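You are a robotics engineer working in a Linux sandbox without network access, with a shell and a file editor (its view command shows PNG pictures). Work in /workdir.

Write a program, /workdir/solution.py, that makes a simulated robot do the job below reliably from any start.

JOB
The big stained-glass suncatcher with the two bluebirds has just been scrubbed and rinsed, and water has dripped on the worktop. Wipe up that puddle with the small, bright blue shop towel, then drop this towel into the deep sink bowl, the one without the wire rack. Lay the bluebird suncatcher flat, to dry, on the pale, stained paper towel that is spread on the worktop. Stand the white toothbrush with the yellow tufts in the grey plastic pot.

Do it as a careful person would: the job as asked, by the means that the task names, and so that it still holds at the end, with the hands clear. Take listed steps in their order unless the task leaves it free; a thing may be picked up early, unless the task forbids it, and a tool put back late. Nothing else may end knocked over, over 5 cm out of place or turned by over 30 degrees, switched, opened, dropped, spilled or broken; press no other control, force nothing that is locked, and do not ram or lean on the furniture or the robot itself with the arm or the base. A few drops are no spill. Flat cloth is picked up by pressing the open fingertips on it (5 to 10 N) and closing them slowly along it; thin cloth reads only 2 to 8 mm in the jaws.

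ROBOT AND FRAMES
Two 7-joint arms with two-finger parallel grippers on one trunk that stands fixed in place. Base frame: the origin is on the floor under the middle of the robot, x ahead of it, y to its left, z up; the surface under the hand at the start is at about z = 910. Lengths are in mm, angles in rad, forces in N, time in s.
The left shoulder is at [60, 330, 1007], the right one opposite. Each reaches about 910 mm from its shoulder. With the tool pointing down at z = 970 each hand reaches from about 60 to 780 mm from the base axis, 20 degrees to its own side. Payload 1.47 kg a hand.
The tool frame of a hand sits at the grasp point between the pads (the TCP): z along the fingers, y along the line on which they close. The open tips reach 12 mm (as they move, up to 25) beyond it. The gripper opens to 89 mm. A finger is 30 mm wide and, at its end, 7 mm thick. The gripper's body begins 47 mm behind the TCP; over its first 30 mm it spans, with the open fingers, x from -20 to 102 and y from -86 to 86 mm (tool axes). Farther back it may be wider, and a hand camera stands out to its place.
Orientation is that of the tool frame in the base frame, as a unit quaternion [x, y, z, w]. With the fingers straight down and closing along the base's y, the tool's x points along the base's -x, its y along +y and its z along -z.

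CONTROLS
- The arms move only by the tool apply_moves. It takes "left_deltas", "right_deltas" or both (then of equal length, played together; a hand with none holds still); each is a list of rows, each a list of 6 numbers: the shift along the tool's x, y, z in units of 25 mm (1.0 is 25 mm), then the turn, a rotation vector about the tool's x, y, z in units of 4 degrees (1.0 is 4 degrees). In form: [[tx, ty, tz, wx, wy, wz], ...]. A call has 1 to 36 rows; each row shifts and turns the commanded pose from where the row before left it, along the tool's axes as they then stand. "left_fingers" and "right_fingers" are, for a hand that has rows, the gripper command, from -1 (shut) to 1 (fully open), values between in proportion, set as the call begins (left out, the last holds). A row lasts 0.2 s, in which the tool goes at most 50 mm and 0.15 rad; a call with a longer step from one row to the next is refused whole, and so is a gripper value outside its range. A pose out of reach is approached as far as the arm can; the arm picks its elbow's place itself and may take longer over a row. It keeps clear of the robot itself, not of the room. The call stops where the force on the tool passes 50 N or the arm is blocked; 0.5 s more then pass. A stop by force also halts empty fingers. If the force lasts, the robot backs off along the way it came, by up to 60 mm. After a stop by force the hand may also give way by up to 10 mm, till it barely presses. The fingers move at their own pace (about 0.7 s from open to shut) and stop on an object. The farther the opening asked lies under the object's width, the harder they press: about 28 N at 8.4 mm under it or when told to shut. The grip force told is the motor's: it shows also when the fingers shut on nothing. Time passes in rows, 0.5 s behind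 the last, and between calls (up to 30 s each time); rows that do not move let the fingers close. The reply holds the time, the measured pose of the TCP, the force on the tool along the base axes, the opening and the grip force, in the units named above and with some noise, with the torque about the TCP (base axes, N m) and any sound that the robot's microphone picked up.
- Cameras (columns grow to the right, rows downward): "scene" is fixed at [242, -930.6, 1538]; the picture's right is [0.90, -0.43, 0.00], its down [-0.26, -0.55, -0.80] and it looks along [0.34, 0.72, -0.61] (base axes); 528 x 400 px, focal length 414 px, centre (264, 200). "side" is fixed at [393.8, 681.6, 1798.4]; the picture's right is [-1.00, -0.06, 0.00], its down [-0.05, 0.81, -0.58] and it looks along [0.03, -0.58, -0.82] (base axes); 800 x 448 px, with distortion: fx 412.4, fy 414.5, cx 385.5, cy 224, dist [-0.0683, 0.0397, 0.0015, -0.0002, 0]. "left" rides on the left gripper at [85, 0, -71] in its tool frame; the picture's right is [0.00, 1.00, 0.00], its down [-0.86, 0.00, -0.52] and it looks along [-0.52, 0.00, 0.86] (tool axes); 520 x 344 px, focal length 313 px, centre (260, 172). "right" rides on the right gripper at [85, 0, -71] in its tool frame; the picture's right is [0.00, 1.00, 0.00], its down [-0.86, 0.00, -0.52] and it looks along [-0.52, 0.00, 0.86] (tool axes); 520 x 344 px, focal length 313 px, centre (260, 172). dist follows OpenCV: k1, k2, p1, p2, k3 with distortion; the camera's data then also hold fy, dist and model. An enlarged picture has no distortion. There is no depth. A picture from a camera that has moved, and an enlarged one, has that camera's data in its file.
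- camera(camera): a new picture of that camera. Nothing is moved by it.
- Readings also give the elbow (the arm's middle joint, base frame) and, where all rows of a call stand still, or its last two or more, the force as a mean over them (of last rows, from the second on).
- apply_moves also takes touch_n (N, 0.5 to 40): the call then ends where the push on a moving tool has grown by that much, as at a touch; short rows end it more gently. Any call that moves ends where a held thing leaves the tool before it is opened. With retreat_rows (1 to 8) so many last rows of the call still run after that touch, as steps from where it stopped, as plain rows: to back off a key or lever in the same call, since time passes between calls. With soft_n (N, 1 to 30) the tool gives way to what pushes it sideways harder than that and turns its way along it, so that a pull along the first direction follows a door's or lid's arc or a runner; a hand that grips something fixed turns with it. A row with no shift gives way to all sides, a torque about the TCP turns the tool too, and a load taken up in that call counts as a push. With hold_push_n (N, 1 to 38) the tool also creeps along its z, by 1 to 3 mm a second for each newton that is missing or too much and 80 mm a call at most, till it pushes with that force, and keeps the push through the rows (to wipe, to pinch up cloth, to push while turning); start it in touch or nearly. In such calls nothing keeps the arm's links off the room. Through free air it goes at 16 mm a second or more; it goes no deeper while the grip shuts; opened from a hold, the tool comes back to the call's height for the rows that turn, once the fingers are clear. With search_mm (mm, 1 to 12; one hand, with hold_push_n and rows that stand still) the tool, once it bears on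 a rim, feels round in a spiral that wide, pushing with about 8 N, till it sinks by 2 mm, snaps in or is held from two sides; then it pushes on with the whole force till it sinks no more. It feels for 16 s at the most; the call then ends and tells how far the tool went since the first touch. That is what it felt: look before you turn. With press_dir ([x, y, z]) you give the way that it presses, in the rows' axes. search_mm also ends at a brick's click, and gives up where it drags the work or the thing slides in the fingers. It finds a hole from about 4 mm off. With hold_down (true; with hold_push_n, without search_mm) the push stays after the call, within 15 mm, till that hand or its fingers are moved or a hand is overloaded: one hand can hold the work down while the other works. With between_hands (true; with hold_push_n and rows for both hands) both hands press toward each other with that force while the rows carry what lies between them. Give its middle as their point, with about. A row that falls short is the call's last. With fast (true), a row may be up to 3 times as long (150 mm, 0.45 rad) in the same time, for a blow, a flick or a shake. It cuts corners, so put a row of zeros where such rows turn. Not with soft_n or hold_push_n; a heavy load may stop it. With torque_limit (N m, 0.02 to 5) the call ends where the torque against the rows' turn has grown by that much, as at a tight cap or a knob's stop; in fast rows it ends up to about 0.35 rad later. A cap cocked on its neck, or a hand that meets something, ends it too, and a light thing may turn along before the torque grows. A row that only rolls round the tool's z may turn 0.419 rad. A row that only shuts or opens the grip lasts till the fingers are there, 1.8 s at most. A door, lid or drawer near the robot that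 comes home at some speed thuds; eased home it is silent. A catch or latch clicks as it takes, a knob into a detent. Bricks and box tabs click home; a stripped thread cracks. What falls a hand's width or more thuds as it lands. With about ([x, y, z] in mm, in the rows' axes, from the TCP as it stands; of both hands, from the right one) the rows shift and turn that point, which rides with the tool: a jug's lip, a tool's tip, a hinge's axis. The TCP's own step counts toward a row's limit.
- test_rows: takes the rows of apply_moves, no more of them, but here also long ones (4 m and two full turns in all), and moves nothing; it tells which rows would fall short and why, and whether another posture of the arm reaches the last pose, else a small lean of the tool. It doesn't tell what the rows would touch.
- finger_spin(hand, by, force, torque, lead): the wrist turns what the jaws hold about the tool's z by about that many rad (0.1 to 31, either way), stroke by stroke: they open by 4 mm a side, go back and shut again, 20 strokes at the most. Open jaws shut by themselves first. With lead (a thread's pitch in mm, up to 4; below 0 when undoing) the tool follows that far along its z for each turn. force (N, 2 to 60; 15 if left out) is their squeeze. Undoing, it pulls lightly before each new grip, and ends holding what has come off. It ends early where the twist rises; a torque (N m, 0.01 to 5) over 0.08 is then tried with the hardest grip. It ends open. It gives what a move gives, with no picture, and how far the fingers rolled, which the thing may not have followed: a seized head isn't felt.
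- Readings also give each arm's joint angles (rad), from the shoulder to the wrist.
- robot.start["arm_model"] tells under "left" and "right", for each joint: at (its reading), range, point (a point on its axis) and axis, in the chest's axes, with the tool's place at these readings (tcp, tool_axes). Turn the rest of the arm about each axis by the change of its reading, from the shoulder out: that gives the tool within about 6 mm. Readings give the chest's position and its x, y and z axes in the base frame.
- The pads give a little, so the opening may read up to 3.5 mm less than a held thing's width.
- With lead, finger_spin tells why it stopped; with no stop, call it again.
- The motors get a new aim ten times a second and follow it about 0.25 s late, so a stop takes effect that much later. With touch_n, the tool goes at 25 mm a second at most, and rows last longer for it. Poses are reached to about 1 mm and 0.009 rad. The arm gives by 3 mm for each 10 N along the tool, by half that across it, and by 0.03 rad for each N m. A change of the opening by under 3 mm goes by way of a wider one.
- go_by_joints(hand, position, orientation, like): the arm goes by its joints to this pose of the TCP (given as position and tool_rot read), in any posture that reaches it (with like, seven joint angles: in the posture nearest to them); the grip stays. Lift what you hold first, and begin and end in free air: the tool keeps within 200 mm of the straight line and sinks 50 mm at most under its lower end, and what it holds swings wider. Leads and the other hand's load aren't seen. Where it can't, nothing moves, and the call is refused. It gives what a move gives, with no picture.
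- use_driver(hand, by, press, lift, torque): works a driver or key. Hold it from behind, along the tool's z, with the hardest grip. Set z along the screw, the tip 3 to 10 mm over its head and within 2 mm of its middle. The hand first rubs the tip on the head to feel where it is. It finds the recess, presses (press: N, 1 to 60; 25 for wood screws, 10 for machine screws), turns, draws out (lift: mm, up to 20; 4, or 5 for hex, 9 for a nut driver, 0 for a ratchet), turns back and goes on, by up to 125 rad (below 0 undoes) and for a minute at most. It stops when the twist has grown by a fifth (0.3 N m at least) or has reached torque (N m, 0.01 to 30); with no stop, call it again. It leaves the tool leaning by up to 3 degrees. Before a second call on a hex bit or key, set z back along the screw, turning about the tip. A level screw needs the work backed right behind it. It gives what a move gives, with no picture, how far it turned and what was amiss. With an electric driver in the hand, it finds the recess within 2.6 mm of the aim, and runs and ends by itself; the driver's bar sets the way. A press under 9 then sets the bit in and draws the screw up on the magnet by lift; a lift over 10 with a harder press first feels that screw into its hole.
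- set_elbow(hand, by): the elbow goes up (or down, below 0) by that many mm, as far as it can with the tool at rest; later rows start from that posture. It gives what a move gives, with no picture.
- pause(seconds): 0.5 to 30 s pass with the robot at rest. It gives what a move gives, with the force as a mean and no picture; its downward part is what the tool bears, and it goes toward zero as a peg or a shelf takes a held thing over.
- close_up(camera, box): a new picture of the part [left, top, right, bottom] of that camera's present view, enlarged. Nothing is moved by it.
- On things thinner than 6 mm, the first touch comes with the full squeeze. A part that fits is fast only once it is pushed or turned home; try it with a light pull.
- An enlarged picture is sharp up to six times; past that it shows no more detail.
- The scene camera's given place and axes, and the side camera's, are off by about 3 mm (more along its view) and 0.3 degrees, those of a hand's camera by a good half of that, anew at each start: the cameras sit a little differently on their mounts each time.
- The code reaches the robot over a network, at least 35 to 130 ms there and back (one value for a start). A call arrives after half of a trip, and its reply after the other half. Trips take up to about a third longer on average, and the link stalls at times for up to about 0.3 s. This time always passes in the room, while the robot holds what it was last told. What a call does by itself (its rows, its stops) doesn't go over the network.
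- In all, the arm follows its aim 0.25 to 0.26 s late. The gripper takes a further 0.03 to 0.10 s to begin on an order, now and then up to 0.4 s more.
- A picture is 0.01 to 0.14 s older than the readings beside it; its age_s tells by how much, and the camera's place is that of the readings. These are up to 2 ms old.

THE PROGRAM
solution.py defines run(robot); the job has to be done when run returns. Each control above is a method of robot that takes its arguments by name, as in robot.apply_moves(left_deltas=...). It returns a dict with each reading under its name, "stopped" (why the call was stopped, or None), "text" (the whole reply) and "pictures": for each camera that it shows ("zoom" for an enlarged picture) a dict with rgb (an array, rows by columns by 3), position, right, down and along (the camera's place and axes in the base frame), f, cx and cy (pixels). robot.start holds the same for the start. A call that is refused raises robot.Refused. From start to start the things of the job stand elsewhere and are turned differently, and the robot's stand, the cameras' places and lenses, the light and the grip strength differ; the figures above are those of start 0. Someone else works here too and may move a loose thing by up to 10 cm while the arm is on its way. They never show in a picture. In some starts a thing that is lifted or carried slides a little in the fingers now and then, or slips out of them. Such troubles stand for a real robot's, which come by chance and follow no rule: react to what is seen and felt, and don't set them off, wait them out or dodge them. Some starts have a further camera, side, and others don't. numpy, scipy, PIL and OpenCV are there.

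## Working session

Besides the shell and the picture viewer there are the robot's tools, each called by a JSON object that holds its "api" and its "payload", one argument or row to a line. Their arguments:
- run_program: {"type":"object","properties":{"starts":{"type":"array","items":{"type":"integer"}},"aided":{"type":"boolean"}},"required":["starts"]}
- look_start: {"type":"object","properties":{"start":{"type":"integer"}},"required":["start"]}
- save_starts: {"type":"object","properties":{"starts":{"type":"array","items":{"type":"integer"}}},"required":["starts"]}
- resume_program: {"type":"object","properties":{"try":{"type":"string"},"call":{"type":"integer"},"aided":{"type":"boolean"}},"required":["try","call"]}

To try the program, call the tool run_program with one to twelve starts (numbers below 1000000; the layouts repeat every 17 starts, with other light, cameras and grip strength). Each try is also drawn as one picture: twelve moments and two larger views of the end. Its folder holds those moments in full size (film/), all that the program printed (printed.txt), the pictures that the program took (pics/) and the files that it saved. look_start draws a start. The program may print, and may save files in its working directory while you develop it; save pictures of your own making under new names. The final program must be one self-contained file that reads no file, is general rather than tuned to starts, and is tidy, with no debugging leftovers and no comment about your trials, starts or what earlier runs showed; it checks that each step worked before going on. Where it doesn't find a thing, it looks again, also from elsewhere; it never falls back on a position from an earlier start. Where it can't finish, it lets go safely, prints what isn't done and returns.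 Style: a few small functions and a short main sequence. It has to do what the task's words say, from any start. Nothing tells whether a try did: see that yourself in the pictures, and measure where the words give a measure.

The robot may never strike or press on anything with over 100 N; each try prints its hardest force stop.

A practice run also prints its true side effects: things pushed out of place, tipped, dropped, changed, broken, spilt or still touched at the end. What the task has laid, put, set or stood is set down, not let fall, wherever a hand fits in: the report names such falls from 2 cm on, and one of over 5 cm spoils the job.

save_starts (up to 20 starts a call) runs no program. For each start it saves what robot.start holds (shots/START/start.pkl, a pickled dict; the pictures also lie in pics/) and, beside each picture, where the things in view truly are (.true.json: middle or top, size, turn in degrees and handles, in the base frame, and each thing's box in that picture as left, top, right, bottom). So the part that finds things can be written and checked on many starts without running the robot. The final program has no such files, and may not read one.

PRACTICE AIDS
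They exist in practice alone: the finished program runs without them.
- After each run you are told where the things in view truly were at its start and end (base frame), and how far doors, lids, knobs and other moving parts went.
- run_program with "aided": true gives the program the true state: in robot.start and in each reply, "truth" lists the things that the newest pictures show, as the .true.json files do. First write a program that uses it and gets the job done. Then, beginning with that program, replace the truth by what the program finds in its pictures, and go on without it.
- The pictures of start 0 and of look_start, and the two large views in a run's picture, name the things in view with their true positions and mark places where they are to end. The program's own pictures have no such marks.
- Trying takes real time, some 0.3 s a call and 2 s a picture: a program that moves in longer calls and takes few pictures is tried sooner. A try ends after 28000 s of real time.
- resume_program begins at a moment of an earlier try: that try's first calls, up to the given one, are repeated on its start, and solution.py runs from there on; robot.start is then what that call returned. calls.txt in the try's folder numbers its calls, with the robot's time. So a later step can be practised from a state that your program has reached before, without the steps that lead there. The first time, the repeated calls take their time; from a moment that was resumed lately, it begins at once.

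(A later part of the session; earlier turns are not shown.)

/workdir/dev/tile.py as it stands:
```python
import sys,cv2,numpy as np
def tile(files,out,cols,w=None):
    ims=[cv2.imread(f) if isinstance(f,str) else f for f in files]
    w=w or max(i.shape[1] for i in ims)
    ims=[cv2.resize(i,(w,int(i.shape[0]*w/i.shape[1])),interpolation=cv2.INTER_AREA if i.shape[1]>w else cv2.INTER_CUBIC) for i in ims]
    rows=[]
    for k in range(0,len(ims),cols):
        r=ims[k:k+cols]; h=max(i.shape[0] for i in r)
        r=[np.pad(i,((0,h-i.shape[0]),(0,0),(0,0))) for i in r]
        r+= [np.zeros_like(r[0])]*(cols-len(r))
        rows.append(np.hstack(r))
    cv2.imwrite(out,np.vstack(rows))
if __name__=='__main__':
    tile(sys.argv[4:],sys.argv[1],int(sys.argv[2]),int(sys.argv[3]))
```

View /workdir/runs/011_start0/film.png

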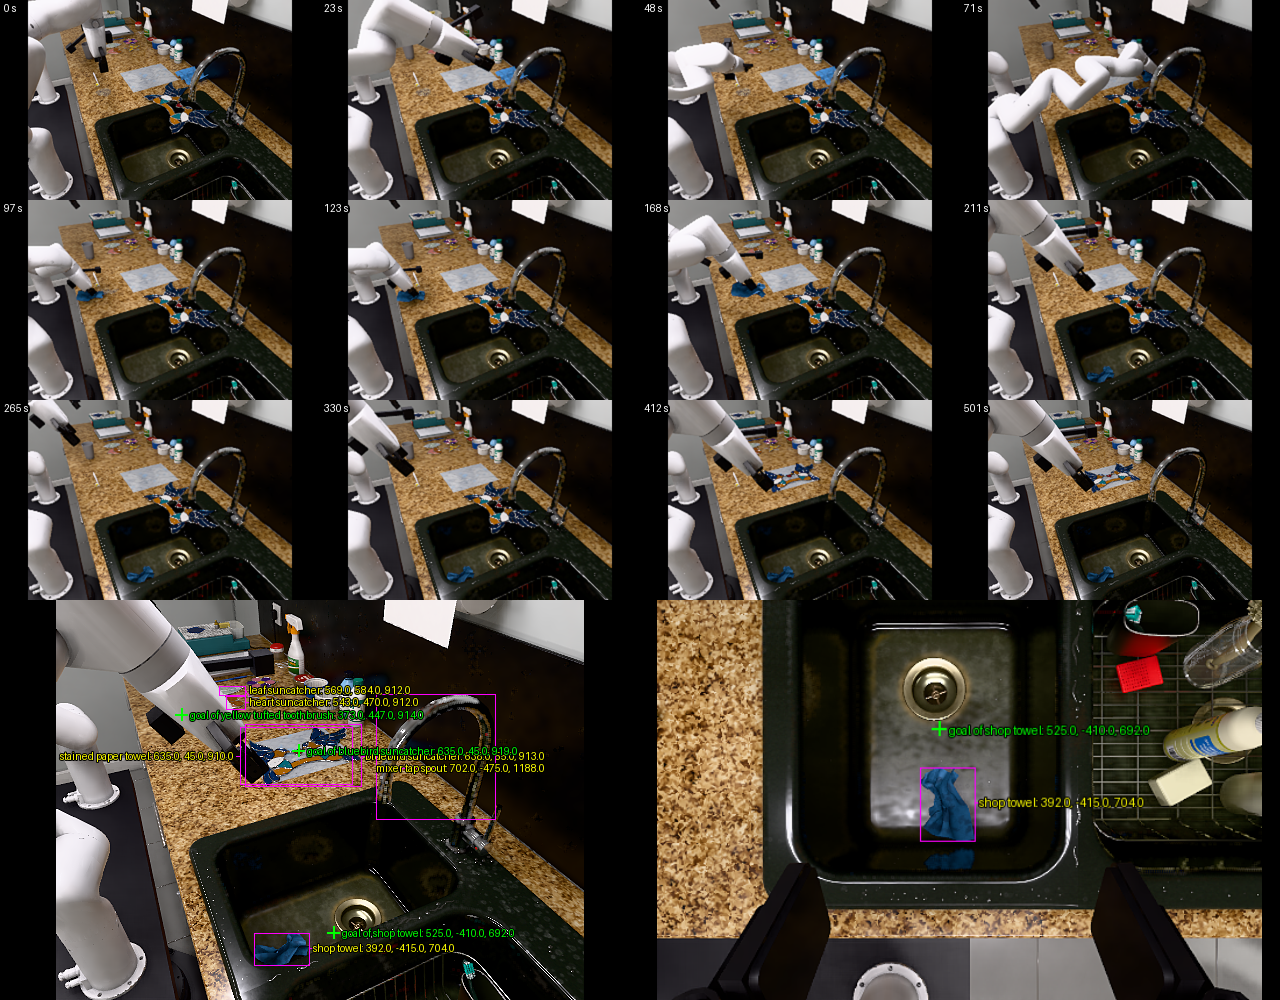

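```bash
cd /workdir; ls runs/011_start0 runs/011_start0/pics | head -40; grep -v '^go' runs/011_start0/log.txt | cut -c1-420 | head -60
```

```text
runs/011_start0:
calls.txt
film
film.png
log.txt
pics
printed.txt
solution.py

runs/011_start0/pics:
000_left.json
000_left.png
000_right.json
000_right.png
000_scene.json
000_scene.png
000_side.json
000_side.png
008_right.json
008_right.png
010_right.json
010_right.png
013_right.json
013_right.png
015_right.json
015_right.png
017_right.json
017_right.png
020_right.json
020_right.png
023_left.json
023_left.png
026_left.json
026_left.png
028_left.json
028_left.png
030_left.json
030_left.png
033_left.json
033_left.png
SCENE {'sink': array([[ 266., -916.],        [ 266., -208.],        [ 834., -208.],        [ 834., -916.]]), 'pot': array([ 374.,  448., 1010.]), 'brush': Lying(point=array([348.65,  57.57, 910.  ]), heading=np.float64(90.0)), 'suncatcher': Lying(point=array([ 594.83, -286.56,  916.52]), heading=np.float64(1.7392731921340214)), 'paper': array([[495.93, 152.19],        [501.13, -69.08],        [773.1 , -62.68],       
test right [ 253.08  -47.07 1109.31] [ 0.73  0.3  -0.62] every row is in reach
test right [ 324.99 -112.95 1109.31] [ 0.24  0.75 -0.62] every row is in reach
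test right [ 323.09  -42.84 1112.6 ] [ 0.4   0.43 -0.81] every row is in reach
WATER (array([323.67, -38.91]), array([391.67,  29.09]), 3876)
test right [830.14 -77.83 935.  ] [ 0.64  0.21 -0.74] every row is in reach
CLOSE the towel (array([864.27, -63.52]), 19304.169839421542, np.False_)
test right [862.37 -64.15 935.  ] [ 0.64  0.21 -0.74] every row is in reach
test right [862.37 -64.15 935.  ] [ 0.64  0.21 -0.74] every row is in reach
CLOSE the towel (array([864.58, -63.45]), 19206.262726945555, np.False_)
test right [862.68 -64.08 935.  ] [ 0.64  0.21 -0.74] every row is in reach
test right [403.67  23.09 940.  ] [ 0.42  0.   -0.91] every row is in reach
test right [426.67  23.09 940.  ] [ 0.42  0.   -0.91] every row is in reach
test left [ 324.78  107.71 1109.31] [ 0.23 -0.75 -0.62] every row is in reach
test left [ 252.17   42.61 1109.31] [ 0.72 -0.31 -0.62] every row is in reach
test left [ 322.13   37.63 1112.6 ] [ 0.39 -0.44 -0.81] every row is in reach
WATER None
test right [ 390.67 -408.85  865.  ] [ 0.17  0.   -0.98] every row is in reach
SCENE {'sink': array([[ 266., -920.],        [ 266., -208.],        [ 836., -208.],        [ 836., -920.]]), 'pot': array([ 374.,  448., 1010.]), 'brush': Lying(point=array([348.81,  57.8 , 910.  ]), heading=np.float64(90.0)), 'suncatcher': Lying(point=array([ 595.18, -286.56,  915.58]), heading=np.float64(1.6847875733352566)), 'paper': array([[495.64, 151.73],        [501.46, -69.44],        [773.69, -62.27],       
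SCENE {'sink': array([[ 266., -892.],        [ 266., -206.],        [ 836., -206.],        [ 836., -892.]]), 'pot': array([ 374.,  448., 1010.]), 'brush': Lying(point=array([348.38,  57.46, 910.  ]), heading=np.float64(90.0)), 'suncatcher': Lying(point=array([ 595.04, -286.64,  916.  ]), heading=np.float64(1.622832026320495)), 'paper': array([[496.15, 152.88],        [500.77, -69.03],        [772.99, -63.35],        
SCENE {'sink': array([[ 266., -958.],        [ 266., -206.],        [ 836., -206.],        [ 836., -958.]]), 'pot': array([ 374.,  448., 1010.]), 'brush': Lying(point=array([348.1 ,  57.14, 910.  ]), heading=np.float64(90.0)), 'suncatcher': Lying(point=array([ 594.81, -286.26,  916.82]), heading=np.float64(1.9781319215757378)), 'paper': array([[495.65, 150.66],        [501.77, -69.56],        [773.89, -62.  ],       
SCENE {'sink': array([[ 266., -816.],        [ 266., -206.],        [ 836., -206.],        [ 836., -816.]]), 'pot': array([ 374.,  448., 1010.]), 'brush': Lying(point=array([349.24,  57.49, 910.  ]), heading=np.float64(90.0)), 'suncatcher': Lying(point=array([ 594.82, -286.46,  916.38]), heading=np.float64(1.8507439445910308)), 'paper': array([[495.59, 151.73],        [501.41, -69.7 ],        [774.65, -62.51],       
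SCENE {'sink': array([[ 266., -896.],        [ 266., -208.],        [ 836., -208.],        [ 836., -896.]]), 'pot': array([ 374.,  448., 1010.]), 'brush': Lying(point=array([348.63,  57.69, 910.  ]), heading=np.float64(90.0)), 'suncatcher': Lying(point=array([ 594.37, -287.12,  918.29]), heading=np.float64(1.7884849715028395)), 'paper': array([[495.62, 151.94],        [501.61, -69.52],        [773.79, -62.17],       
test right [636.52 -13.09 935.  ] [ 0.21  0.01 -0.98] every row is in reach
CLOSE the suncatcher Lying(point=array([ 594.62, -282.57,  919.5 ]), heading=np.float64(2.0046744854945473))
test right [636.73 -13.08 935.  ] [ 0.21  0.01 -0.98] every row is in reach
SCENE {'sink': array([[ 266., -920.],        [ 266., -208.],        [ 836., -208.],        [ 836., -920.]]), 'pot': array([ 374.,  448., 1010.]), 'brush': Lying(point=array([348.37,  57.93, 910.  ]), heading=np.float64(90.0)), 'suncatcher': Lying(point=array([635.49, -11.44, 921.  ]), heading=np.float64(90.6407618865309)), 'paper': array([[497.4 , 153.41],        [500.97, -68.11],        [771.51, -63.75],        [767
test left [348.37 101.99 938.03] [ 0.    0.64 -0.77] every row is in reach
CLOSE the toothbrush Lying(point=array([348.44,  59.8 , 910.  ]), heading=np.float64(90.0))
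test left [348.44 103.87 938.03] [ 0.    0.64 -0.77] every row is in reach
test left [ 314.    392.1  1130.97] [ 0.    0.64 -0.77] every row is in reach
POT [ 371.5  448.5 1010. ]
test left [ 374.06  448.01 1051.58] [ 0.6   0.23 -0.77] every row is in reach
SCENE {'sink': array([[ 266., -916.],        [ 266., -208.],        [ 836., -208.],        [ 836., -916.]]), 'pot': array([ 374.,  448., 1010.]), 'brush': Lying(point=array([475.08, 474.34, 910.  ]), heading=np.float64(195.0)), 'suncatcher': Lying(point=array([635.55, -11.98, 921.22]), heading=np.float64(90.46368879768343)), 'paper': array([[496.85, 151.11],        [504.12, -70.75],        [772.69, -61.94],        [7
```

```bash
cd /workdir; grep -n "camera" runs/011_start0/calls.txt | cut -c1-60 | awk 'NR<=60' | paste - - - | head -30; grep '^go' runs/011_start0/log.txt | cut -c1-230 | awk 'NR<=75'
```

```text
6:6 13.2 s camera	8:8 15.7 s camera	10:10 17.8 s camera
12:12 19.5 s camera	14:14 21.6 s camera	16:16 23.5 s camera
19:19 26.6 s camera	21:21 29.1 s camera	23:23 31.2 s camera
25:25 32.9 s camera	27:27 35.0 s camera	29:29 36.9 s camera
33:33 45.4 s camera	36:36 48.2 s camera	39:39 50.4 s camera
43:43 57.6 s camera	47:47 59.1 s camera	103:103 165.7 s camera
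106:106 168.5 s camera	109:109 170.7 s camera	123:123 195.5 s camera
125:125 198.0 s camera	127:127 200.1 s camera	129:129 201.8 s camera
131:131 203.9 s camera	133:133 205.8 s camera	136:136 208.8 s camera
138:138 211.3 s camera	140:140 213.4 s camera	142:142 215.1 s camera
144:144 217.2 s camera	146:146 219.1 s camera	153:153 228.9 s camera
155:155 231.4 s camera	157:157 233.5 s camera	159:159 235.2 s camera
161:161 237.3 s camera	163:163 239.2 s camera	166:166 242.5 s camera
168:168 245.0 s camera	170:170 247.1 s camera	172:172 248.8 s camera
174:174 250.8 s camera	176:176 252.8 s camera	183:183 263.1 s camera
185:185 265.6 s camera	187:187 267.7 s camera	189:189 269.4 s camera
191:191 271.4 s camera	193:193 273.3 s camera	196:196 276.6 s camera
198:198 279.1 s camera	200:200 281.2 s camera	202:202 282.9 s camera
204:204 285.0 s camera	206:206 286.9 s camera	213:213 296.4 s camera
215:215 298.8 s camera	217:217 300.9 s camera	219:219 302.6 s camera
go right 2.2 [ 360. -450. 1250.] [0.8 2.3 3.1] [ 0.  0. -1.] F [-0.6, 1.3, -0.4] w 88.8 q [ 1.22 -0.71 -0.75  1.46 -0.56  2.16 -2.88] el [37.3, -491.3, 1256.8] 
go left 8.1 [ 360.  450. 1250.] [ 0.2 -1.2  2.7] [-0. -0. -1.] F [0.7, -0.9, -0.7] w 88.7 q [ 1.2  -0.7  -0.75  1.47 -0.55  2.15 -2.88] el [35.3, 492.2, 1255.8] 
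go right 13.1 [ 293.71 -430.   1285.36] [-0.31 -1.8  -0.66] [ 0.52  0.   -0.86] F [0.6, -0.3, -0.9] w 88.8 q [-0.1  -0.92 -0.2   1.97 -0.02  1.56 -0.27] el [-140.7, -320.5, 1227.1] 
go right 15.6 [ 293.71 -150.   1285.36] [ 0.49 -1.4  -0.86] [ 0.51  0.   -0.86] F [-0.5, -0.3, 0.0] w 88.8 q [-0.18 -0.92  0.42  1.88  0.24  1.58  0.25] el [-135.8, -273.2, 1221.3] 
go right 17.7 [ 424.34  -50.   1280.36] [ 0.26  1.5  -0.26] [ 0.67  0.   -0.75] F [-0.2, 0.6, -0.7] w 88.8 q [-0.41 -0.67  0.79  1.77  0.19  1.16  0.42] el [-65.1, -235.2, 1259.0] 
go right 19.4 [ 479.41 -150.   1279.65] [ 1.39 -0.8   0.05] [ 0.82  0.   -0.57] F [0.3, -0.3, 0.7] w 88.8 q [-0.35 -0.75  0.59  2.11  0.22  0.74  0.21] el [-87.0, -245.3, 1250.6] 
go right 21.5 [ 424.34 -320.   1280.36] [-0.34 -0.1   0.44] [ 0.67  0.   -0.74] F [-0.1, 0.8, 0.0] w 88.8 q [-0.26 -0.8   0.15  2.09  0.21  1.11 -0.14] el [-105.4, -278.0, 1249.2] 
go right 23.4 [ 479.41 -450.   1279.65] [-3.61 -0.6   0.75] [ 0.82  0.   -0.58] F [0.3, 0.1, 0.0] w 88.8 q [-0.18 -0.69 -0.14  2.18  0.28  0.74 -0.46] el [-82.0, -312.2, 1266.5] 
go right 25.1 [ 360. -450. 1250.] [-2.6 -0.5  2.2] [ 0.52 -0.   -0.86] F [-0.4, -0.7, -0.5] w 88.8 q [-0.27 -0.78 -0.15  2.04  0.1   1.37 -0.4 ] el [-104.7, -292.5, 1248.7] 
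go left 26.5 [ 293.71  430.   1285.36] [ 2.39  1.4  -0.86] [ 0.51 -0.   -0.86] F [-0.2, 0.1, -0.1] w 88.7 q [-0.11 -0.92 -0.19  1.97 -0.02  1.55 -0.27] el [-137.8, 318.3, 1224.2] 
go left 29.0 [ 293.71  150.   1285.36] [ 1.89  1.9  -1.76] [ 0.51  0.   -0.86] F [0.1, -0.6, 0.6] w 88.7 q [-0.18 -0.92  0.42  1.88  0.24  1.57  0.25] el [-136.5, 273.9, 1225.6] 
go left 31.1 [ 424.34   50.   1280.36] [-2.14  0.9  -2.26] [ 0.67  0.   -0.75] F [0.1, -0.9, 0.5] w 88.7 q [-0.4  -0.68  0.78  1.79  0.19  1.16  0.42] el [-68.7, 235.7, 1258.9] 
go left 32.8 [ 479.41  150.   1279.65] [-4.11  0.7   0.75] [ 0.82  0.   -0.57] F [-0.7, -0.9, 0.2] w 88.7 q [-0.34 -0.77  0.58  2.12  0.21  0.75  0.22] el [-91.9, 246.4, 1248.9] 
go left 34.9 [ 424.34  320.   1280.36] [-0.74  0.5   1.54] [ 0.67 -0.   -0.75] F [-0.3, 0.6, -1.1] w 88.7 q [-0.25 -0.79  0.14  2.09  0.2   1.12 -0.14] el [-104.3, 281.1, 1248.6] 
go left 36.8 [ 479.41  450.   1279.65] [-2.61  0.9  -2.25] [ 0.82  0.   -0.58] F [0.4, -0.6, -0.2] w 88.7 q [-0.17 -0.69 -0.15  2.19  0.27  0.73 -0.45] el [-84.6, 315.5, 1265.6] 
go left 38.5 [ 360.  450. 1250.] [-2.2 -0.1  2.1] [ 0.51  0.   -0.86] F [-0.2, -0.9, -0.7] w 88.7 q [-0.26 -0.78 -0.15  2.04  0.1   1.38 -0.39] el [-103.6, 293.1, 1255.2] 
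go right 45.3 [ 253.08  -47.07 1109.31] [ 1.32 -0.43  1.29] [ 0.73  0.3  -0.62] F [0.8, -1.0, 0.5] w 88.8 q [ 0.07 -1.54  0.77  2.68  0.81  0.96  0.01] el [-235.0, -316.2, 1052.6] 
go right 48.1 [ 324.99 -112.95 1109.31] [ 2.01 -0.35  0.09] [ 0.24  0.75 -0.62] F [-0.3, -0.4, 0.0] w 88.8 q [ 0.38 -0.96 -0.05  2.68  0.82  0.96 -1.25] el [-136.3, -409.4, 1217.3] 
go right 50.3 [ 323.09  -42.84 1112.6 ] [ 0.11 -0.16  0.5 ] [ 0.4   0.44 -0.81] F [0.4, -0.3, 0.3] w 88.8 q [ 0.14 -0.9   0.48  2.49  0.66  0.93 -0.51] el [-143.6, -334.4, 1225.9] 
go right 53.4 [ 360. -450. 1250.] [-2.1 -1.  -2.1] [ 0.51  0.   -0.86] F [0.7, 0.6, 0.1] w 88.8 q [-0.32 -0.78 -0.13  2.05  0.13  1.37 -0.43] el [-104.2, -284.1, 1251.8] 
go right 57.5 [ 790.72  -90.74 1039.32] [ 0.88  3.24 -0.02] [ 0.7   0.24 -0.67] F [-0.5, 0.3, -0.1] w 88.8 q [ 0.07  0.56  0.3   1.48 -0.37  0.3   0.25] el [256.9, -301.4, 1228.0] 
go right 59.0 [ 790.71  -87.89 1039.32] [ 0.59  2.39 -0.02] [ 0.7   0.24 -0.67] F [-0.6, 0.0, -0.5] w 88.8 q [ 0.08  0.56  0.29  1.48 -0.37  0.3   0.25] el [256.2, -296.9, 1226.9] 
go right 60.8 [862.68 -64.08 980.  ] [-0.78  1.58 -3.9 ] [ 0.64  0.21 -0.74] F [-0.1, -0.3, 0.6] w 70.1 q [ 0.19  1.    0.28  0.85 -0.35  0.59  0.15] el [325.8, -263.9, 1123.3] 
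go right 64.4 [862.68 -64.08 915.  ] [-1.98  1.58 19.8 ] [ 0.64  0.21 -0.74] F [0.4, -0.1, 0.0] w 70.1 q [ 0.18  1.02  0.26  0.93 -0.36  0.48  0.17] el [330.4, -265.4, 1119.6] stopped in row 15 (right hand): the force on the tool 
go right 66.2 [860.7 -62.5 934.8] [0.5 0.1 2.3] [ 0.64  0.21 -0.74] F [0.3, 0.2, 6.3] w 54.3 q [ 0.19  1.02  0.26  0.93 -0.36  0.48  0.17] el [327.5, -264.3, 1115.5] 
go right 67.8 [861.2 -62.4 937.1] [ 0.6 -0.8  1.4] [ 0.64  0.21 -0.73] F [1.0, -1.0, 7.9] w 39.6 q [ 0.19  1.02  0.25  0.93 -0.36  0.47  0.18] el [331.1, -263.9, 1117.2] 
go right 69.4 [861.8 -63.2 938.5] [ 0.1 -0.1  0.7] [ 0.64  0.21 -0.74] F [0.6, -1.1, 7.6] w 24.5 q [ 0.19  1.02  0.25  0.93 -0.36  0.48  0.18] el [330.6, -263.1, 1119.9] 
go right 71.2 [861.9 -63.3 939.2] [0.1 0.3 0. ] [ 0.64  0.21 -0.74] F [-0.8, -1.7, 6.8] w 10.0 q [ 0.18  1.02  0.26  0.93 -0.36  0.48  0.17] el [330.0, -264.6, 1117.5] 
go right 77.2 [862.  -63.  939.2] [-0.2 -0.2 -0.3] [ 0.64  0.21 -0.74] F [-0.1, -1.6, 6.3] w 3.0 q [ 0.18  1.02  0.26  0.93 -0.36  0.48  0.17] el [330.0, -264.6, 1117.5] 
go right 79.3 [ 814.34  -78.92 1018.9 ] [-1.44  2.42 -9.9 ] [ 0.63  0.21 -0.75] F [-0.1, -0.8, -0.3] w 3.0 q [ 0.13  0.71  0.28  1.26 -0.34  0.48  0.19] el [287.6, -286.7, 1197.5] 
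go right 84.4 [ 301.67  -32.91 1050.  ] [ 1.83 -1.29  2.6 ] [ 0.43 -0.   -0.9 ] F [-1.0, -0.5, -1.0] w 3.0 q [ 0.49 -0.6   0.48  2.39 -0.1   1.03  0.97] el [-60.8, -367.5, 1278.5] 
go right 86.4 [301.67 -32.91 955.  ] [ 0.53 -4.99  3.2 ] [ 0.42 -0.   -0.91] F [-0.5, -0.2, -0.4] w 3.0 q [ 0.46 -0.54  0.56  2.61 -0.13  0.76  1.07] el [-52.5, -354.4, 1281.9] 
go right 88.3 [301.67 -32.91 920.  ] [ 0.73 -2.89 19.9 ] [ 0.42 -0.   -0.91] F [-0.5, 1.4, 0.6] w 3.0 q [ 0.44 -0.5   0.59  2.63 -0.15  0.7   1.1 ] el [-47.1, -348.5, 1285.0] stopped in row 7 (right hand): the force on the tool ch
go right 89.3 [302.4 -35.8 939.9] [ 0.2  0.6 -0.2] [ 0.43  0.   -0.9 ] F [-0.2, -0.9, 4.8] w 2.3 q [ 0.44 -0.5   0.59  2.64 -0.15  0.69  1.11] el [-45.2, -345.5, 1286.7] 
go right 92.3 [403.67 -32.91 939.7 ] [-0.57  0.41 -0.1 ] [ 0.43  0.   -0.9 ] F [-1.9, -0.4, 6.1] w 2.3 q [ 0.24 -0.23  0.57  2.45 -0.34  0.6   1.06] el [28.8, -307.3, 1300.3] 
go right 93.3 [403.1 -32.5 979.6] [ 1.1 -1.3 -2.4] [ 0.43 -0.   -0.9 ] F [-0.1, -0.5, -0.5] w 2.3 q [ 0.27 -0.29  0.53  2.4  -0.25  0.7   0.97] el [13.2, -314.7, 1298.5] 
go right 95.7 [301.67 -14.24 955.  ] [ 0.23 -2.06 -3.6 ] [ 0.42  0.   -0.91] F [0.2, -1.0, -0.3] w 2.3 q [ 0.4  -0.47  0.64  2.56 -0.14  0.74  1.11] el [-37.6, -337.4, 1284.2] 
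go right 97.4 [301.67 -14.24 920.  ] [ 0.93 -0.56 20.1 ] [ 0.42  0.   -0.91] F [0.0, 0.2, 1.3] w 2.3 q [ 0.39 -0.45  0.66  2.57 -0.15  0.7   1.14] el [-33.2, -334.6, 1290.1] stopped in row 5 (right hand): the force on the tool cha
go right 98.4 [302.6 -14.8 940.1] [-0.1  0.1 -0.2] [ 0.42  0.01 -0.91] F [0.5, 0.2, 5.2] w 2.3 q [ 0.39 -0.45  0.67  2.58 -0.15  0.7   1.14] el [-34.0, -333.5, 1290.0] 
go right 101.4 [403.67 -14.24 939.9 ] [-1.27  1.04 -0.3 ] [ 0.42  0.01 -0.91] F [-1.7, 0.6, 5.7] w 2.3 q [ 0.19 -0.19  0.64  2.4  -0.35  0.62  1.1 ] el [38.9, -301.1, 1303.2] 
go right 102.4 [402.4 -13.2 979.6] [ 1.5 -2.7 -3.2] [ 0.42  0.01 -0.91] F [0.5, 0.0, -0.1] w 2.3 q [ 0.22 -0.26  0.6   2.35 -0.26  0.71  0.99] el [23.3, -305.5, 1302.3] 
go right 104.8 [301.67   4.43 955.  ] [-0.07 -3.33 -4.2 ] [ 0.42  0.   -0.91] F [0.2, 0.7, -0.6] w 2.3 q [ 0.35 -0.42  0.72  2.51 -0.15  0.74  1.15] el [-31.0, -328.2, 1290.7] 
go right 106.4 [301.67   4.43 920.  ] [ 0.33 -1.63 20.4 ] [ 0.42  0.   -0.91] F [0.0, -0.5, 1.2] w 2.3 q [ 0.33 -0.4   0.74  2.52 -0.17  0.71  1.17] el [-25.3, -316.9, 1294.7] stopped in row 5 (right hand): the force on the tool c
go right 107.4 [302.    2.8 940.4] [-0.1  0.  -0.4] [ 0.42  0.   -0.91] F [0.0, -2.0, 5.7] w 2.3 q [ 0.33 -0.4   0.74  2.52 -0.17  0.71  1.17] el [-28.8, -320.5, 1291.4] 
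go right 110.4 [403.67   4.43 940.  ] [-1.67  0.97 -0.1 ] [ 0.42  0.01 -0.91] F [-2.6, 0.7, 5.8] w 2.3 q [ 0.14 -0.14  0.73  2.35 -0.39  0.65  1.15] el [55.8, -296.9, 1303.0] 
go right 111.4 [402.    5.4 979.9] [ 1.3 -1.6 -4.4] [ 0.42  0.   -0.91] F [1.0, 0.3, 0.8] w 2.3 q [ 0.16 -0.2   0.69  2.29 -0.29  0.74  1.05] el [35.5, -301.5, 1301.2] 
go right 113.8 [301.67  23.09 955.  ] [ 0.53 -3.09 -2.1 ] [ 0.42  0.   -0.91] F [0.8, -0.1, 0.3] w 2.3 q [ 0.29 -0.37  0.79  2.45 -0.17  0.75  1.18] el [-19.8, -315.8, 1291.7] 
go right 115.4 [301.67  23.09 920.  ] [ 1.73 -1.59 20.2 ] [ 0.42  0.   -0.91] F [0.2, -0.8, 1.1] w 2.3 q [ 0.27 -0.34  0.82  2.46 -0.2   0.72  1.22] el [-12.6, -310.0, 1294.7] stopped in row 5 (right hand): the force on the tool c
go right 116.4 [303.4  21.5 940.2] [ 0.1 -0.2 -0.3] [ 0.42  0.   -0.91] F [-0.7, -1.3, 6.1] w 2.3 q [ 0.27 -0.34  0.81  2.46 -0.2   0.71  1.22] el [-12.6, -310.0, 1294.7] 
go right 119.4 [403.67  23.09 939.9 ] [-1.07  2.01  0.  ] [ 0.42  0.01 -0.91] F [-2.3, -0.2, 6.3] w 2.3 q [ 0.08 -0.07  0.81  2.28 -0.45  0.68  1.22] el [72.8, -289.3, 1301.4] 
go right 120.4 [402.6  25.1 979.9] [ 1.3 -1.7 -1.4] [ 0.42  0.   -0.91] F [0.3, -0.6, 0.6] w 2.3 q [ 0.11 -0.15  0.78  2.23 -0.34  0.77  1.11] el [49.6, -292.5, 1301.5] 
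go right 122.9 [301.67 -32.91 955.  ] [ 3.03 -2.89 -2.5 ] [ 0.42  0.   -0.91] F [-0.5, -0.2, -0.7] w 2.3 q [ 0.34 -0.56  0.67  2.61 -0.03  0.73  0.99] el [-64.5, -338.9, 1276.1] 
go right 124.5 [301.67 -32.91 920.  ] [ 2.53 -1.39 20.2 ] [ 0.42  0.   -0.91] F [1.4, -0.5, 0.9] w 2.3 q [ 0.33 -0.53  0.69  2.63 -0.04  0.69  1.02] el [-60.8, -335.5, 1279.0] stopped in row 5 (right hand): the force on the tool c
go right 125.5 [304.2 -34.3 940.2] [ 0.2  0.4 -0.3] [ 0.42  0.   -0.91] F [-1.6, -1.9, 6.7] w 2.3 q [ 0.33 -0.53  0.7   2.63 -0.04  0.69  1.02] el [-60.8, -335.5, 1279.0] 
go right 128.9 [426.67 -32.91 939.9 ] [-1.77  1.91  0.1 ] [ 0.42  0.01 -0.91] F [-3.6, -0.3, 7.0] w 2.3 q [ 0.04 -0.19  0.72  2.4  -0.31  0.59  0.99] el [42.2, -294.6, 1301.6] 
go right 129.9 [424.9 -31.  980. ] [ 1.2 -1.6 -2.5] [ 0.42  0.   -0.91] F [-0.6, 0.1, -0.3] w 2.3 q [ 0.09 -0.26  0.67  2.35 -0.21  0.69  0.9 ] el [21.8, -299.9, 1301.7] 
go right 132.5 [301.67 -14.24 955.  ] [-0.97 -3.96 -3.3 ] [ 0.42 -0.   -0.91] F [0.7, 0.0, -0.5] w 2.3 q [ 0.29 -0.52  0.75  2.57 -0.03  0.74  1.02] el [-54.8, -328.6, 1280.1] 
go right 134.2 [301.67 -14.24 920.  ] [ 0.63 -2.26 20.3 ] [ 0.42  0.   -0.91] F [-0.2, -0.9, 2.1] w 2.3 q [ 0.28 -0.5   0.77  2.58 -0.04  0.7   1.05] el [-52.6, -322.8, 1283.0] stopped in row 5 (right hand): the force on the tool 
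go right 135.2 [302.3 -16.5 940.3] [-0.3 -0.2 -0.3] [ 0.42  0.   -0.91] F [0.6, -0.6, 5.4] w 2.3 q [ 0.28 -0.5   0.77  2.58 -0.04  0.69  1.05] el [-53.1, -324.0, 1283.0] 
go right 138.6 [426.67 -14.24 940.  ] [-0.47  1.44  0.  ] [ 0.42  0.   -0.91] F [-2.2, -0.1, 6.0] w 2.3 q [-0.02 -0.14  0.81  2.35 -0.35  0.61  1.05] el [55.9, -292.2, 1301.7] 
go right 139.7 [426.2 -12.8 980. ] [-0.3 -1.  -1.6] [ 0.42  0.   -0.91] F [-0.5, 0.1, 0.6] w 2.3 q [ 0.02 -0.22  0.77  2.3  -0.24  0.7   0.95] el [33.5, -292.9, 1298.8] 
go right 142.2 [301.67   4.43 955.  ] [ 0.83 -1.53 -1.1 ] [ 0.42  0.   -0.91] F [0.6, 0.2, -0.6] w 2.3 q [ 0.23 -0.47  0.83  2.5  -0.04  0.74  1.06] el [-49.1, -314.9, 1282.2] 
go right 143.9 [301.67   4.43 920.  ] [ 0.53 -2.03 20.5 ] [ 0.42  0.   -0.91] F [0.1, 0.2, 1.6] w 2.3 q [ 0.21 -0.46  0.85  2.53 -0.05  0.7   1.08] el [-43.2, -313.7, 1283.0] stopped in row 5 (right hand): the force on the tool ch
go right 144.9 [302.2   2.4 940.5] [-0.1  0.  -0.4] [ 0.42  0.   -0.91] F [0.6, -2.7, 4.5] w 2.3 q [ 0.21 -0.46  0.85  2.53 -0.05  0.69  1.08] el [-43.2, -313.7, 1283.0] 
go right 148.3 [426.67   4.43 940.1 ] [-1.17  2.87  0.  ] [ 0.42  0.01 -0.91] F [-2.0, 0.1, 7.1] w 2.3 q [-0.1  -0.09  0.93  2.29 -0.42  0.64  1.13] el [69.5, -290.6, 1302.8] 
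go right 149.3 [425.5   7.3 980.1] [ 1.1 -3.4 -1.5] [ 0.42  0.01 -0.91] F [0.6, -1.3, -0.4] w 2.3 q [-0.07 -0.17  0.88  2.25 -0.27  0.72  1.  ] el [46.2, -288.7, 1300.3] 
go right 151.9 [301.67  23.09 955.  ] [-0.47 -2.99 -2.  ] [ 0.42  0.   -0.91] F [-0.2, -0.7, -0.1] w 2.3 q [ 0.16 -0.44  0.92  2.45 -0.05  0.74  1.09] el [-40.9, -303.6, 1286.5] 
go right 153.6 [301.67  23.09 920.  ] [ 0.83 -1.99 20.3 ] [ 0.42  0.   -0.91] F [-0.4, -0.6, 1.1] w 2.3 q [ 0.13 -0.41  0.95  2.47 -0.07  0.7   1.12] el [-33.7, -300.5, 1287.1] stopped in row 6 (right hand): the force on the tool 
go right 154.6 [302.5  21.1 940.3] [ 0.1  0.2 -0.2] [ 0.42  0.   -0.91] F [-1.2, -2.6, 6.4] w 2.3 q [ 0.13 -0.41  0.95  2.47 -0.07  0.7   1.12] el [-33.7, -300.5, 1287.1] 
go right 158.0 [426.67  23.09 940.1 ] [-1.97  1.81 -0.1 ] [ 0.42  0.01 -0.91] F [-3.0, -0.3, 4.7] w 2.3 q [-0.2  -0.02  1.06  2.24 -0.5   0.68  1.22] el [91.8, -289.0, 1300.4] 
go right 159.0 [424.7  24.9 980. ] [-0.1 -2.8 -2.6] [ 0.42  0.01 -0.91] F [-0.3, 0.7, -0.8] w 2.3 q [-0.16 -0.13  1.01  2.2  -0.32  0.74  1.06] el [57.7, -285.4, 1300.3] 
go right 162.2 [ 358.28 -232.7  1100.  ] [ 2.32 -1.7  -2.3 ] [ 0.42 -0.   -0.91] F [-0.3, 0.6, -0.5] w 2.3 q [ 0.13 -0.92  0.19  2.52  0.04  1.12  0.26] el [-139.6, -347.0, 1226.9] 
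go left 165.6 [ 324.78  107.71 1109.31] [-3.38  1.39  1.09] [ 0.23 -0.75 -0.62] F [0.4, -0.4, -0.8] w 88.7 q [ 0.52 -0.98 -0.12  2.7   0.72  0.89 -1.16] el [-122.1, 441.4, 1213.4] 
go left 168.4 [ 252.17   42.61 1109.31] [-1.87 -0.01  1.69] [ 0.72 -0.31 -0.62] F [-0.9, 0.0, 0.6] w 88.7 q [ 0.15 -1.48  0.77  2.69  0.73  0.9   0.08] el [-229.7, 335.5, 1072.1] 
go left 170.6 [ 322.13   37.63 1112.6 ] [-2.43  0.07  0.9 ] [ 0.39 -0.44 -0.81] F [0.1, -0.3, 0.1] w 88.7 q [ 0.14 -0.9   0.49  2.48  0.67  0.93 -0.5 ] el [-142.8, 334.7, 1222.7] 
```

```bash
cd /workdir; ls runs/011_start0/pics/*.png | xargs -n1 basename | tr '\n' ' '; ls -la --time-style=full-iso runs/011_start0/pics | head -20
```

```text
000_left.png 000_right.png 000_scene.png 000_side.png 008_right.png 010_right.png 013_right.png 015_right.png 017_right.png 020_right.png 023_left.png 026_left.png 028_left.png 030_left.png 033_left.png 035_left.png 040_right.png 044_right.png 047_right.png 052_right.png 057_right.png 127_left.png 131_left.png 134_left.png 150_right.png 152_right.png 155_right.png 157_right.png 159_right.png 161_right.png 164_left.png 167_left.png 169_left.png 171_left.png 173_left.png 175_left.png 183_right.png 185_right.png 187_right.png 189_right.png 192_right.png 194_right.png 197_left.png 199_left.png 201_left.png 203_left.png 206_left.png 208_left.png 215_right.png 218_right.png 220_right.png 222_right.png 224_right.png 226_right.png 229_left.png 231_left.png 234_left.png 236_left.png 238_left.png 240_left.png 248_right.png 250_right.png 252_right.png 254_right.png 256_right.png 258_right.png 261_left.png 264_left.png 266_left.png 268_left.png 270_left.png 272_left.png 280_right.png 282_right.png 284_right.png 286_right.png 288_right.png 290_right.png 293_left.png 295_left.png 298_left.png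 300_left.png 302_left.png 304_left.png 308_right.png 328_right.png 330_right.png 332_right.png 334_right.png 336_right.png 338_right.png 342_left.png 344_left.png 346_left.png 348_left.png 350_left.png 352_left.png 356_left.png 369_left.png 375_left.png 377_left.png 387_right.png 389_right.png 391_right.png 393_right.png 396_right.png 398_right.png 401_left.png 403_left.png 405_left.png 407_left.png 409_left.png 411_left.png total 33532
drwxr-xr-x 2 agent agent  12288 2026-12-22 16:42:24.423004185 +0000 .
drwxr-xr-x 4 agent agent   4096 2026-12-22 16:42:58.130052045 +0000 ..
-rw-r--r-- 1 agent agent    193 1970-01-01 00:00:00.000000000 +0000 000_left.json
-rw-r--r-- 1 agent agent 307681 1970-01-01 00:00:00.000000000 +0000 000_left.png
-rw-r--r-- 1 agent agent    192 1970-01-01 00:00:00.000000000 +0000 000_right.json
-rw-r--r-- 1 agent agent 303212 1970-01-01 00:00:00.000000000 +0000 000_right.png
-rw-r--r-- 1 agent agent    197 1970-01-01 00:00:00.000000000 +0000 000_scene.json
-rw-r--r-- 1 agent agent 339493 1970-01-01 00:00:00.000000000 +0000 000_scene.png
-rw-r--r-- 1 agent agent    275 1970-01-01 00:00:00.000000000 +0000 000_side.json
-rw-r--r-- 1 agent agent 557711 1970-01-01 00:00:00.000000000 +0000 000_side.png
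-rw-r--r-- 1 agent agent    192 1970-01-01 00:00:00.000000000 +0000 008_right.json
-rw-r--r-- 1 agent agent 268556 1970-01-01 00:00:00.000000000 +0000 008_right.png
-rw-r--r-- 1 agent agent    190 1970-01-01 00:00:00.000000000 +0000 010_right.json
-rw-r--r-- 1 agent agent 285486 1970-01-01 00:00:00.000000000 +0000 010_right.png
-rw-r--r-- 1 agent agent    197 1970-01-01 00:00:00.000000000 +0000 013_right.json
-rw-r--r-- 1 agent agent 321488 1970-01-01 00:00:00.000000000 +0000 013_right.png
-rw-r--r-- 1 agent agent    195 1970-01-01 00:00:00.000000000 +0000 015_right.json
-rw-r--r-- 1 agent agent 303471 1970-01-01 00:00:00.000000000 +0000 015_right.png
-rw-r--r-- 1 agent agent    195 1970-01-01 00:00:00.000000000 +0000 017_right.json
```

```bash
cd /workdir/runs/011_start0/pics; python ../../../dev/tile.py ../../../view/a.png 4 440 040_right.png 044_right.png 047_right.png 052_right.png 127_left.png 131_left.png 134_left.png 150_right.png 308_right.png 356_left.png 369_left.png 375_left.png 377_left.png 401_left.png 409_left.png 411_left.png; cd /workdir; grep '^go' runs/011_start0/log.txt | cut -c1-230 | awk '$3>365 && $3<470' | grep -v "12[5-9][0-9]\.[0-9 ]*\] \["
```

```text
go right 366.2 [ 596.62 -282.5   965.  ] [ 0.48  0.6  -0.7 ] [ 0.01 -0.21 -0.98] F [0.4, -0.4, -0.2] w 48.9 q [-2.01 -0.51  1.97  1.74  0.28  1.2   1.45] el [171.2, -206.3, 1251.7] 
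go right 368.5 [ 596.62 -282.5   937.59] [0.38 0.3  2.31] [ 0.01 -0.21 -0.98] F [-0.3, 0.1, 0.0] w 48.9 q [-2.03 -0.53  2.    1.78  0.29  1.14  1.45] el [174.1, -203.6, 1250.3] stopped in row 7 (right hand): the force on the tool 
go right 369.5 [ 597.  -282.2  940.9] [ 0.  -0.3  0. ] [ 0.01 -0.21 -0.98] F [0.2, 1.1, 0.6] w 48.9 q [-2.03 -0.53  2.    1.78  0.29  1.14  1.45] el [174.7, -201.7, 1248.9] 
go right 371.5 [ 597.  -282.2  940.9] [-0.3 -0.2  0.1] [ 0.01 -0.2  -0.98] F [1.3, 0.2, -0.1] w 35.3 q [-2.03 -0.52  2.    1.78  0.29  1.14  1.45] el [174.7, -201.7, 1248.9] 
go right 373.3 [ 597.  -282.2  965.9] [-0.7 -1.8  0. ] [ 0.   -0.21 -0.98] F [0.1, -0.4, -4.5] w 34.8 q [-2.01 -0.51  1.97  1.73  0.27  1.21  1.45] el [171.9, -205.5, 1256.0] 
go right 379.5 [636.73 -13.08 965.9 ] [-0.23 -0.72 -0.1 ] [ 0.21  0.01 -0.98] F [0.6, 0.4, -4.8] w 34.8 q [-2.11 -0.6   2.45  1.41  0.32  1.06  0.3 ] el [191.9, -175.5, 1225.0] 
go right 382.2 [636.73 -13.08 920.  ] [-0.13 -0.72 18.3 ] [ 0.21  0.01 -0.98] F [0.3, -0.4, -1.4] w 34.8 q [-2.12 -0.62  2.48  1.46  0.33  0.99  0.3 ] el [190.9, -171.7, 1220.1] stopped in row 10 (right hand): the force on the too
go right 383.8 [636.6 -13.8 938.3] [-1.   0.2  0.1] [ 0.21  0.01 -0.98] F [-0.7, -0.2, 0.4] w 47.5 q [-2.12 -0.62  2.48  1.46  0.33  0.99  0.3 ] el [191.8, -172.6, 1223.9] 
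go right 385.6 [636.6 -13.8 968.3] [-1.3  1.8 -1.3] [ 0.21  0.01 -0.98] F [0.0, -0.2, -0.7] w 47.5 q [-2.11 -0.6   2.45  1.41  0.32  1.06  0.31] el [190.8, -175.4, 1226.3] 
go right 387.5 [ 636.6  -13.8 1110. ] [-1.1  1.8 -2.5] [ 0.21  0.01 -0.98] F [-0.8, 0.3, -0.6] w 47.5 q [-2.24 -0.65  2.44  0.9   0.34  1.5   0.33] el [218.2, -185.6, 1215.0] 
go left 431.0 [ 348.37   68.44 1040.97] [-1.57  0.76  2.13] [-0.    0.64 -0.77] F [-0.1, 0.6, -0.8] w 88.7 q [-1.06 -1.16  1.3   1.69  0.41  1.91  1.66] el [-20.4, 76.1, 1136.2] 
go left 432.9 [348.44 103.87 983.03] [1.86 1.23 2.97] [-0.    0.64 -0.77] F [-0.5, -0.5, -0.4] w 35.7 q [-0.99 -1.23  1.33  1.93  0.47  1.75  1.64] el [-45.9, 73.5, 1119.4] 
go left 434.5 [348.44 103.87 958.03] [0.56 1.23 0.57] [-0.    0.64 -0.77] F [-0.4, 0.3, 0.5] w 35.7 q [-0.98 -1.27  1.37  1.98  0.52  1.71  1.64] el [-53.8, 72.9, 1104.5] 
go left 435.5 [347.89 102.63 957.45] [-0.89  0.57  0.95] [-0.    0.64 -0.77] F [0.6, -0.2, 0.1] w 35.7 q [-0.97 -1.27  1.37  1.98  0.52  1.72  1.65] el [-54.1, 72.1, 1103.0] 
go left 437.4 [347.89 102.63 930.03] [-0.89  0.17  8.47] [-0.    0.64 -0.77] F [1.1, -0.6, 1.4] w 35.7 q [-0.97 -1.28  1.4   2.    0.55  1.69  1.66] el [-54.1, 71.2, 1098.8] stopped in row 7 (left hand): the force on the tool chan
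go left 438.4 [347.  102.8 941. ] [ 0.2 -1.1 -0.5] [-0.    0.64 -0.77] F [0.6, -0.6, 0.3] w 35.7 q [-0.97 -1.28  1.4   2.    0.55  1.69  1.66] el [-56.0, 70.9, 1099.9] 
go left 440.4 [347.  102.8 941. ] [ 0.2 -1.1 -0.5] [-0.    0.64 -0.77] F [0.6, -0.2, 0.0] w 5.9 q [-0.97 -1.28  1.4   2.    0.55  1.69  1.66] el [-56.0, 70.9, 1099.9] 
go left 441.7 [347.  102.8 971. ] [1.5 0.5 1. ] [-0.    0.64 -0.77] F [0.2, -0.3, 0.0] w 5.9 q [-0.98 -1.25  1.35  1.95  0.49  1.73  1.64] el [-50.9, 73.0, 1111.6] 
go left 443.7 [ 347.   102.8 1121. ] [ 1.2  1.6 -1.3] [-0.    0.64 -0.77] F [-0.4, -0.3, -0.5] w 5.9 q [-1.08 -1.06  1.19  1.62  0.28  1.97  1.56] el [-11.5, 89.5, 1164.2] 
go left 446.4 [ 314.    392.1  1130.97] [ 1.4  -0.4   3.03] [-0.    0.64 -0.77] F [-0.2, -0.7, 0.0] w 5.9 q [-0.87 -1.09  0.67  2.33 -0.04  1.47  1.15] el [-71.6, 123.2, 1177.7] 
go left 452.6 [ 349.09  438.51 1182.1 ] [-0.29  1.19 -0.6 ] [ 0.72  0.28 -0.64] F [-1.2, -0.8, 0.3] w 5.9 q [-1.28 -1.38  0.33  2.57  0.91  1.24  2.42] el [-7.8, 60.0, 1113.4] 
go left 454.0 [ 349.09  438.51 1162.1 ] [0.31 0.09 0.5 ] [ 0.72  0.28 -0.64] F [0.2, 0.5, -0.5] w 5.9 q [-1.26 -1.42  0.35  2.63  0.93  1.22  2.41] el [-9.3, 57.1, 1103.4] 
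go left 458.0 [ 349.09  438.51 1082.1 ] [2.01 1.29 0.2 ] [ 0.72  0.28 -0.64] F [0.0, 0.3, 0.2] w 5.9 q [-1.18 -1.56  0.48  2.88  1.07  1.12  2.38] el [-27.3, 52.0, 1057.5] 
go left 460.6 [ 374.06  448.01 1051.58] [1.14 0.19 0.32] [ 0.61  0.23 -0.76] F [0.6, -0.3, 0.4] w 5.9 q [-1.25 -1.36  0.6   2.78  1.06  1.12  2.37] el [1.0, 57.5, 1110.2] 
go left 462.6 [ 374.06  448.01 1027.58] [ 0.34 -1.71  7.02] [ 0.61  0.23 -0.76] F [-0.2, 0.7, 0.2] w 5.9 q [-1.22 -1.38  0.64  2.83  1.1   1.09  2.36] el [-4.5, 57.4, 1107.8] stopped in row 6 (left hand): the force on the tool cha
go left 464.4 [ 374.4  446.3 1034.6] [0.  0.1 0. ] [ 0.6   0.22 -0.77] F [-0.3, -0.2, 0.2] w 32.0 q [-1.23 -1.37  0.64  2.82  1.1   1.1   2.36] el [-4.2, 56.4, 1106.1] 
go left 466.6 [ 329.29  429.14 1092.01] [ 1.41  0.76 -0.91] [ 0.6   0.23 -0.77] F [0.1, 1.0, 0.8] w 32.0 q [-1.22 -1.47  0.4   2.74  0.85  1.3   2.44] el [-19.0, 54.9, 1080.6] 
go left 469.1 [ 329.29  429.14 1110.  ] [1.81 1.66 0.1 ] [ 0.6   0.23 -0.77] F [0.3, -0.2, -0.2] w 32.0 q [-1.24 -1.43  0.37  2.68  0.83  1.32  2.44] el [-13.7, 53.8, 1096.4] 
```

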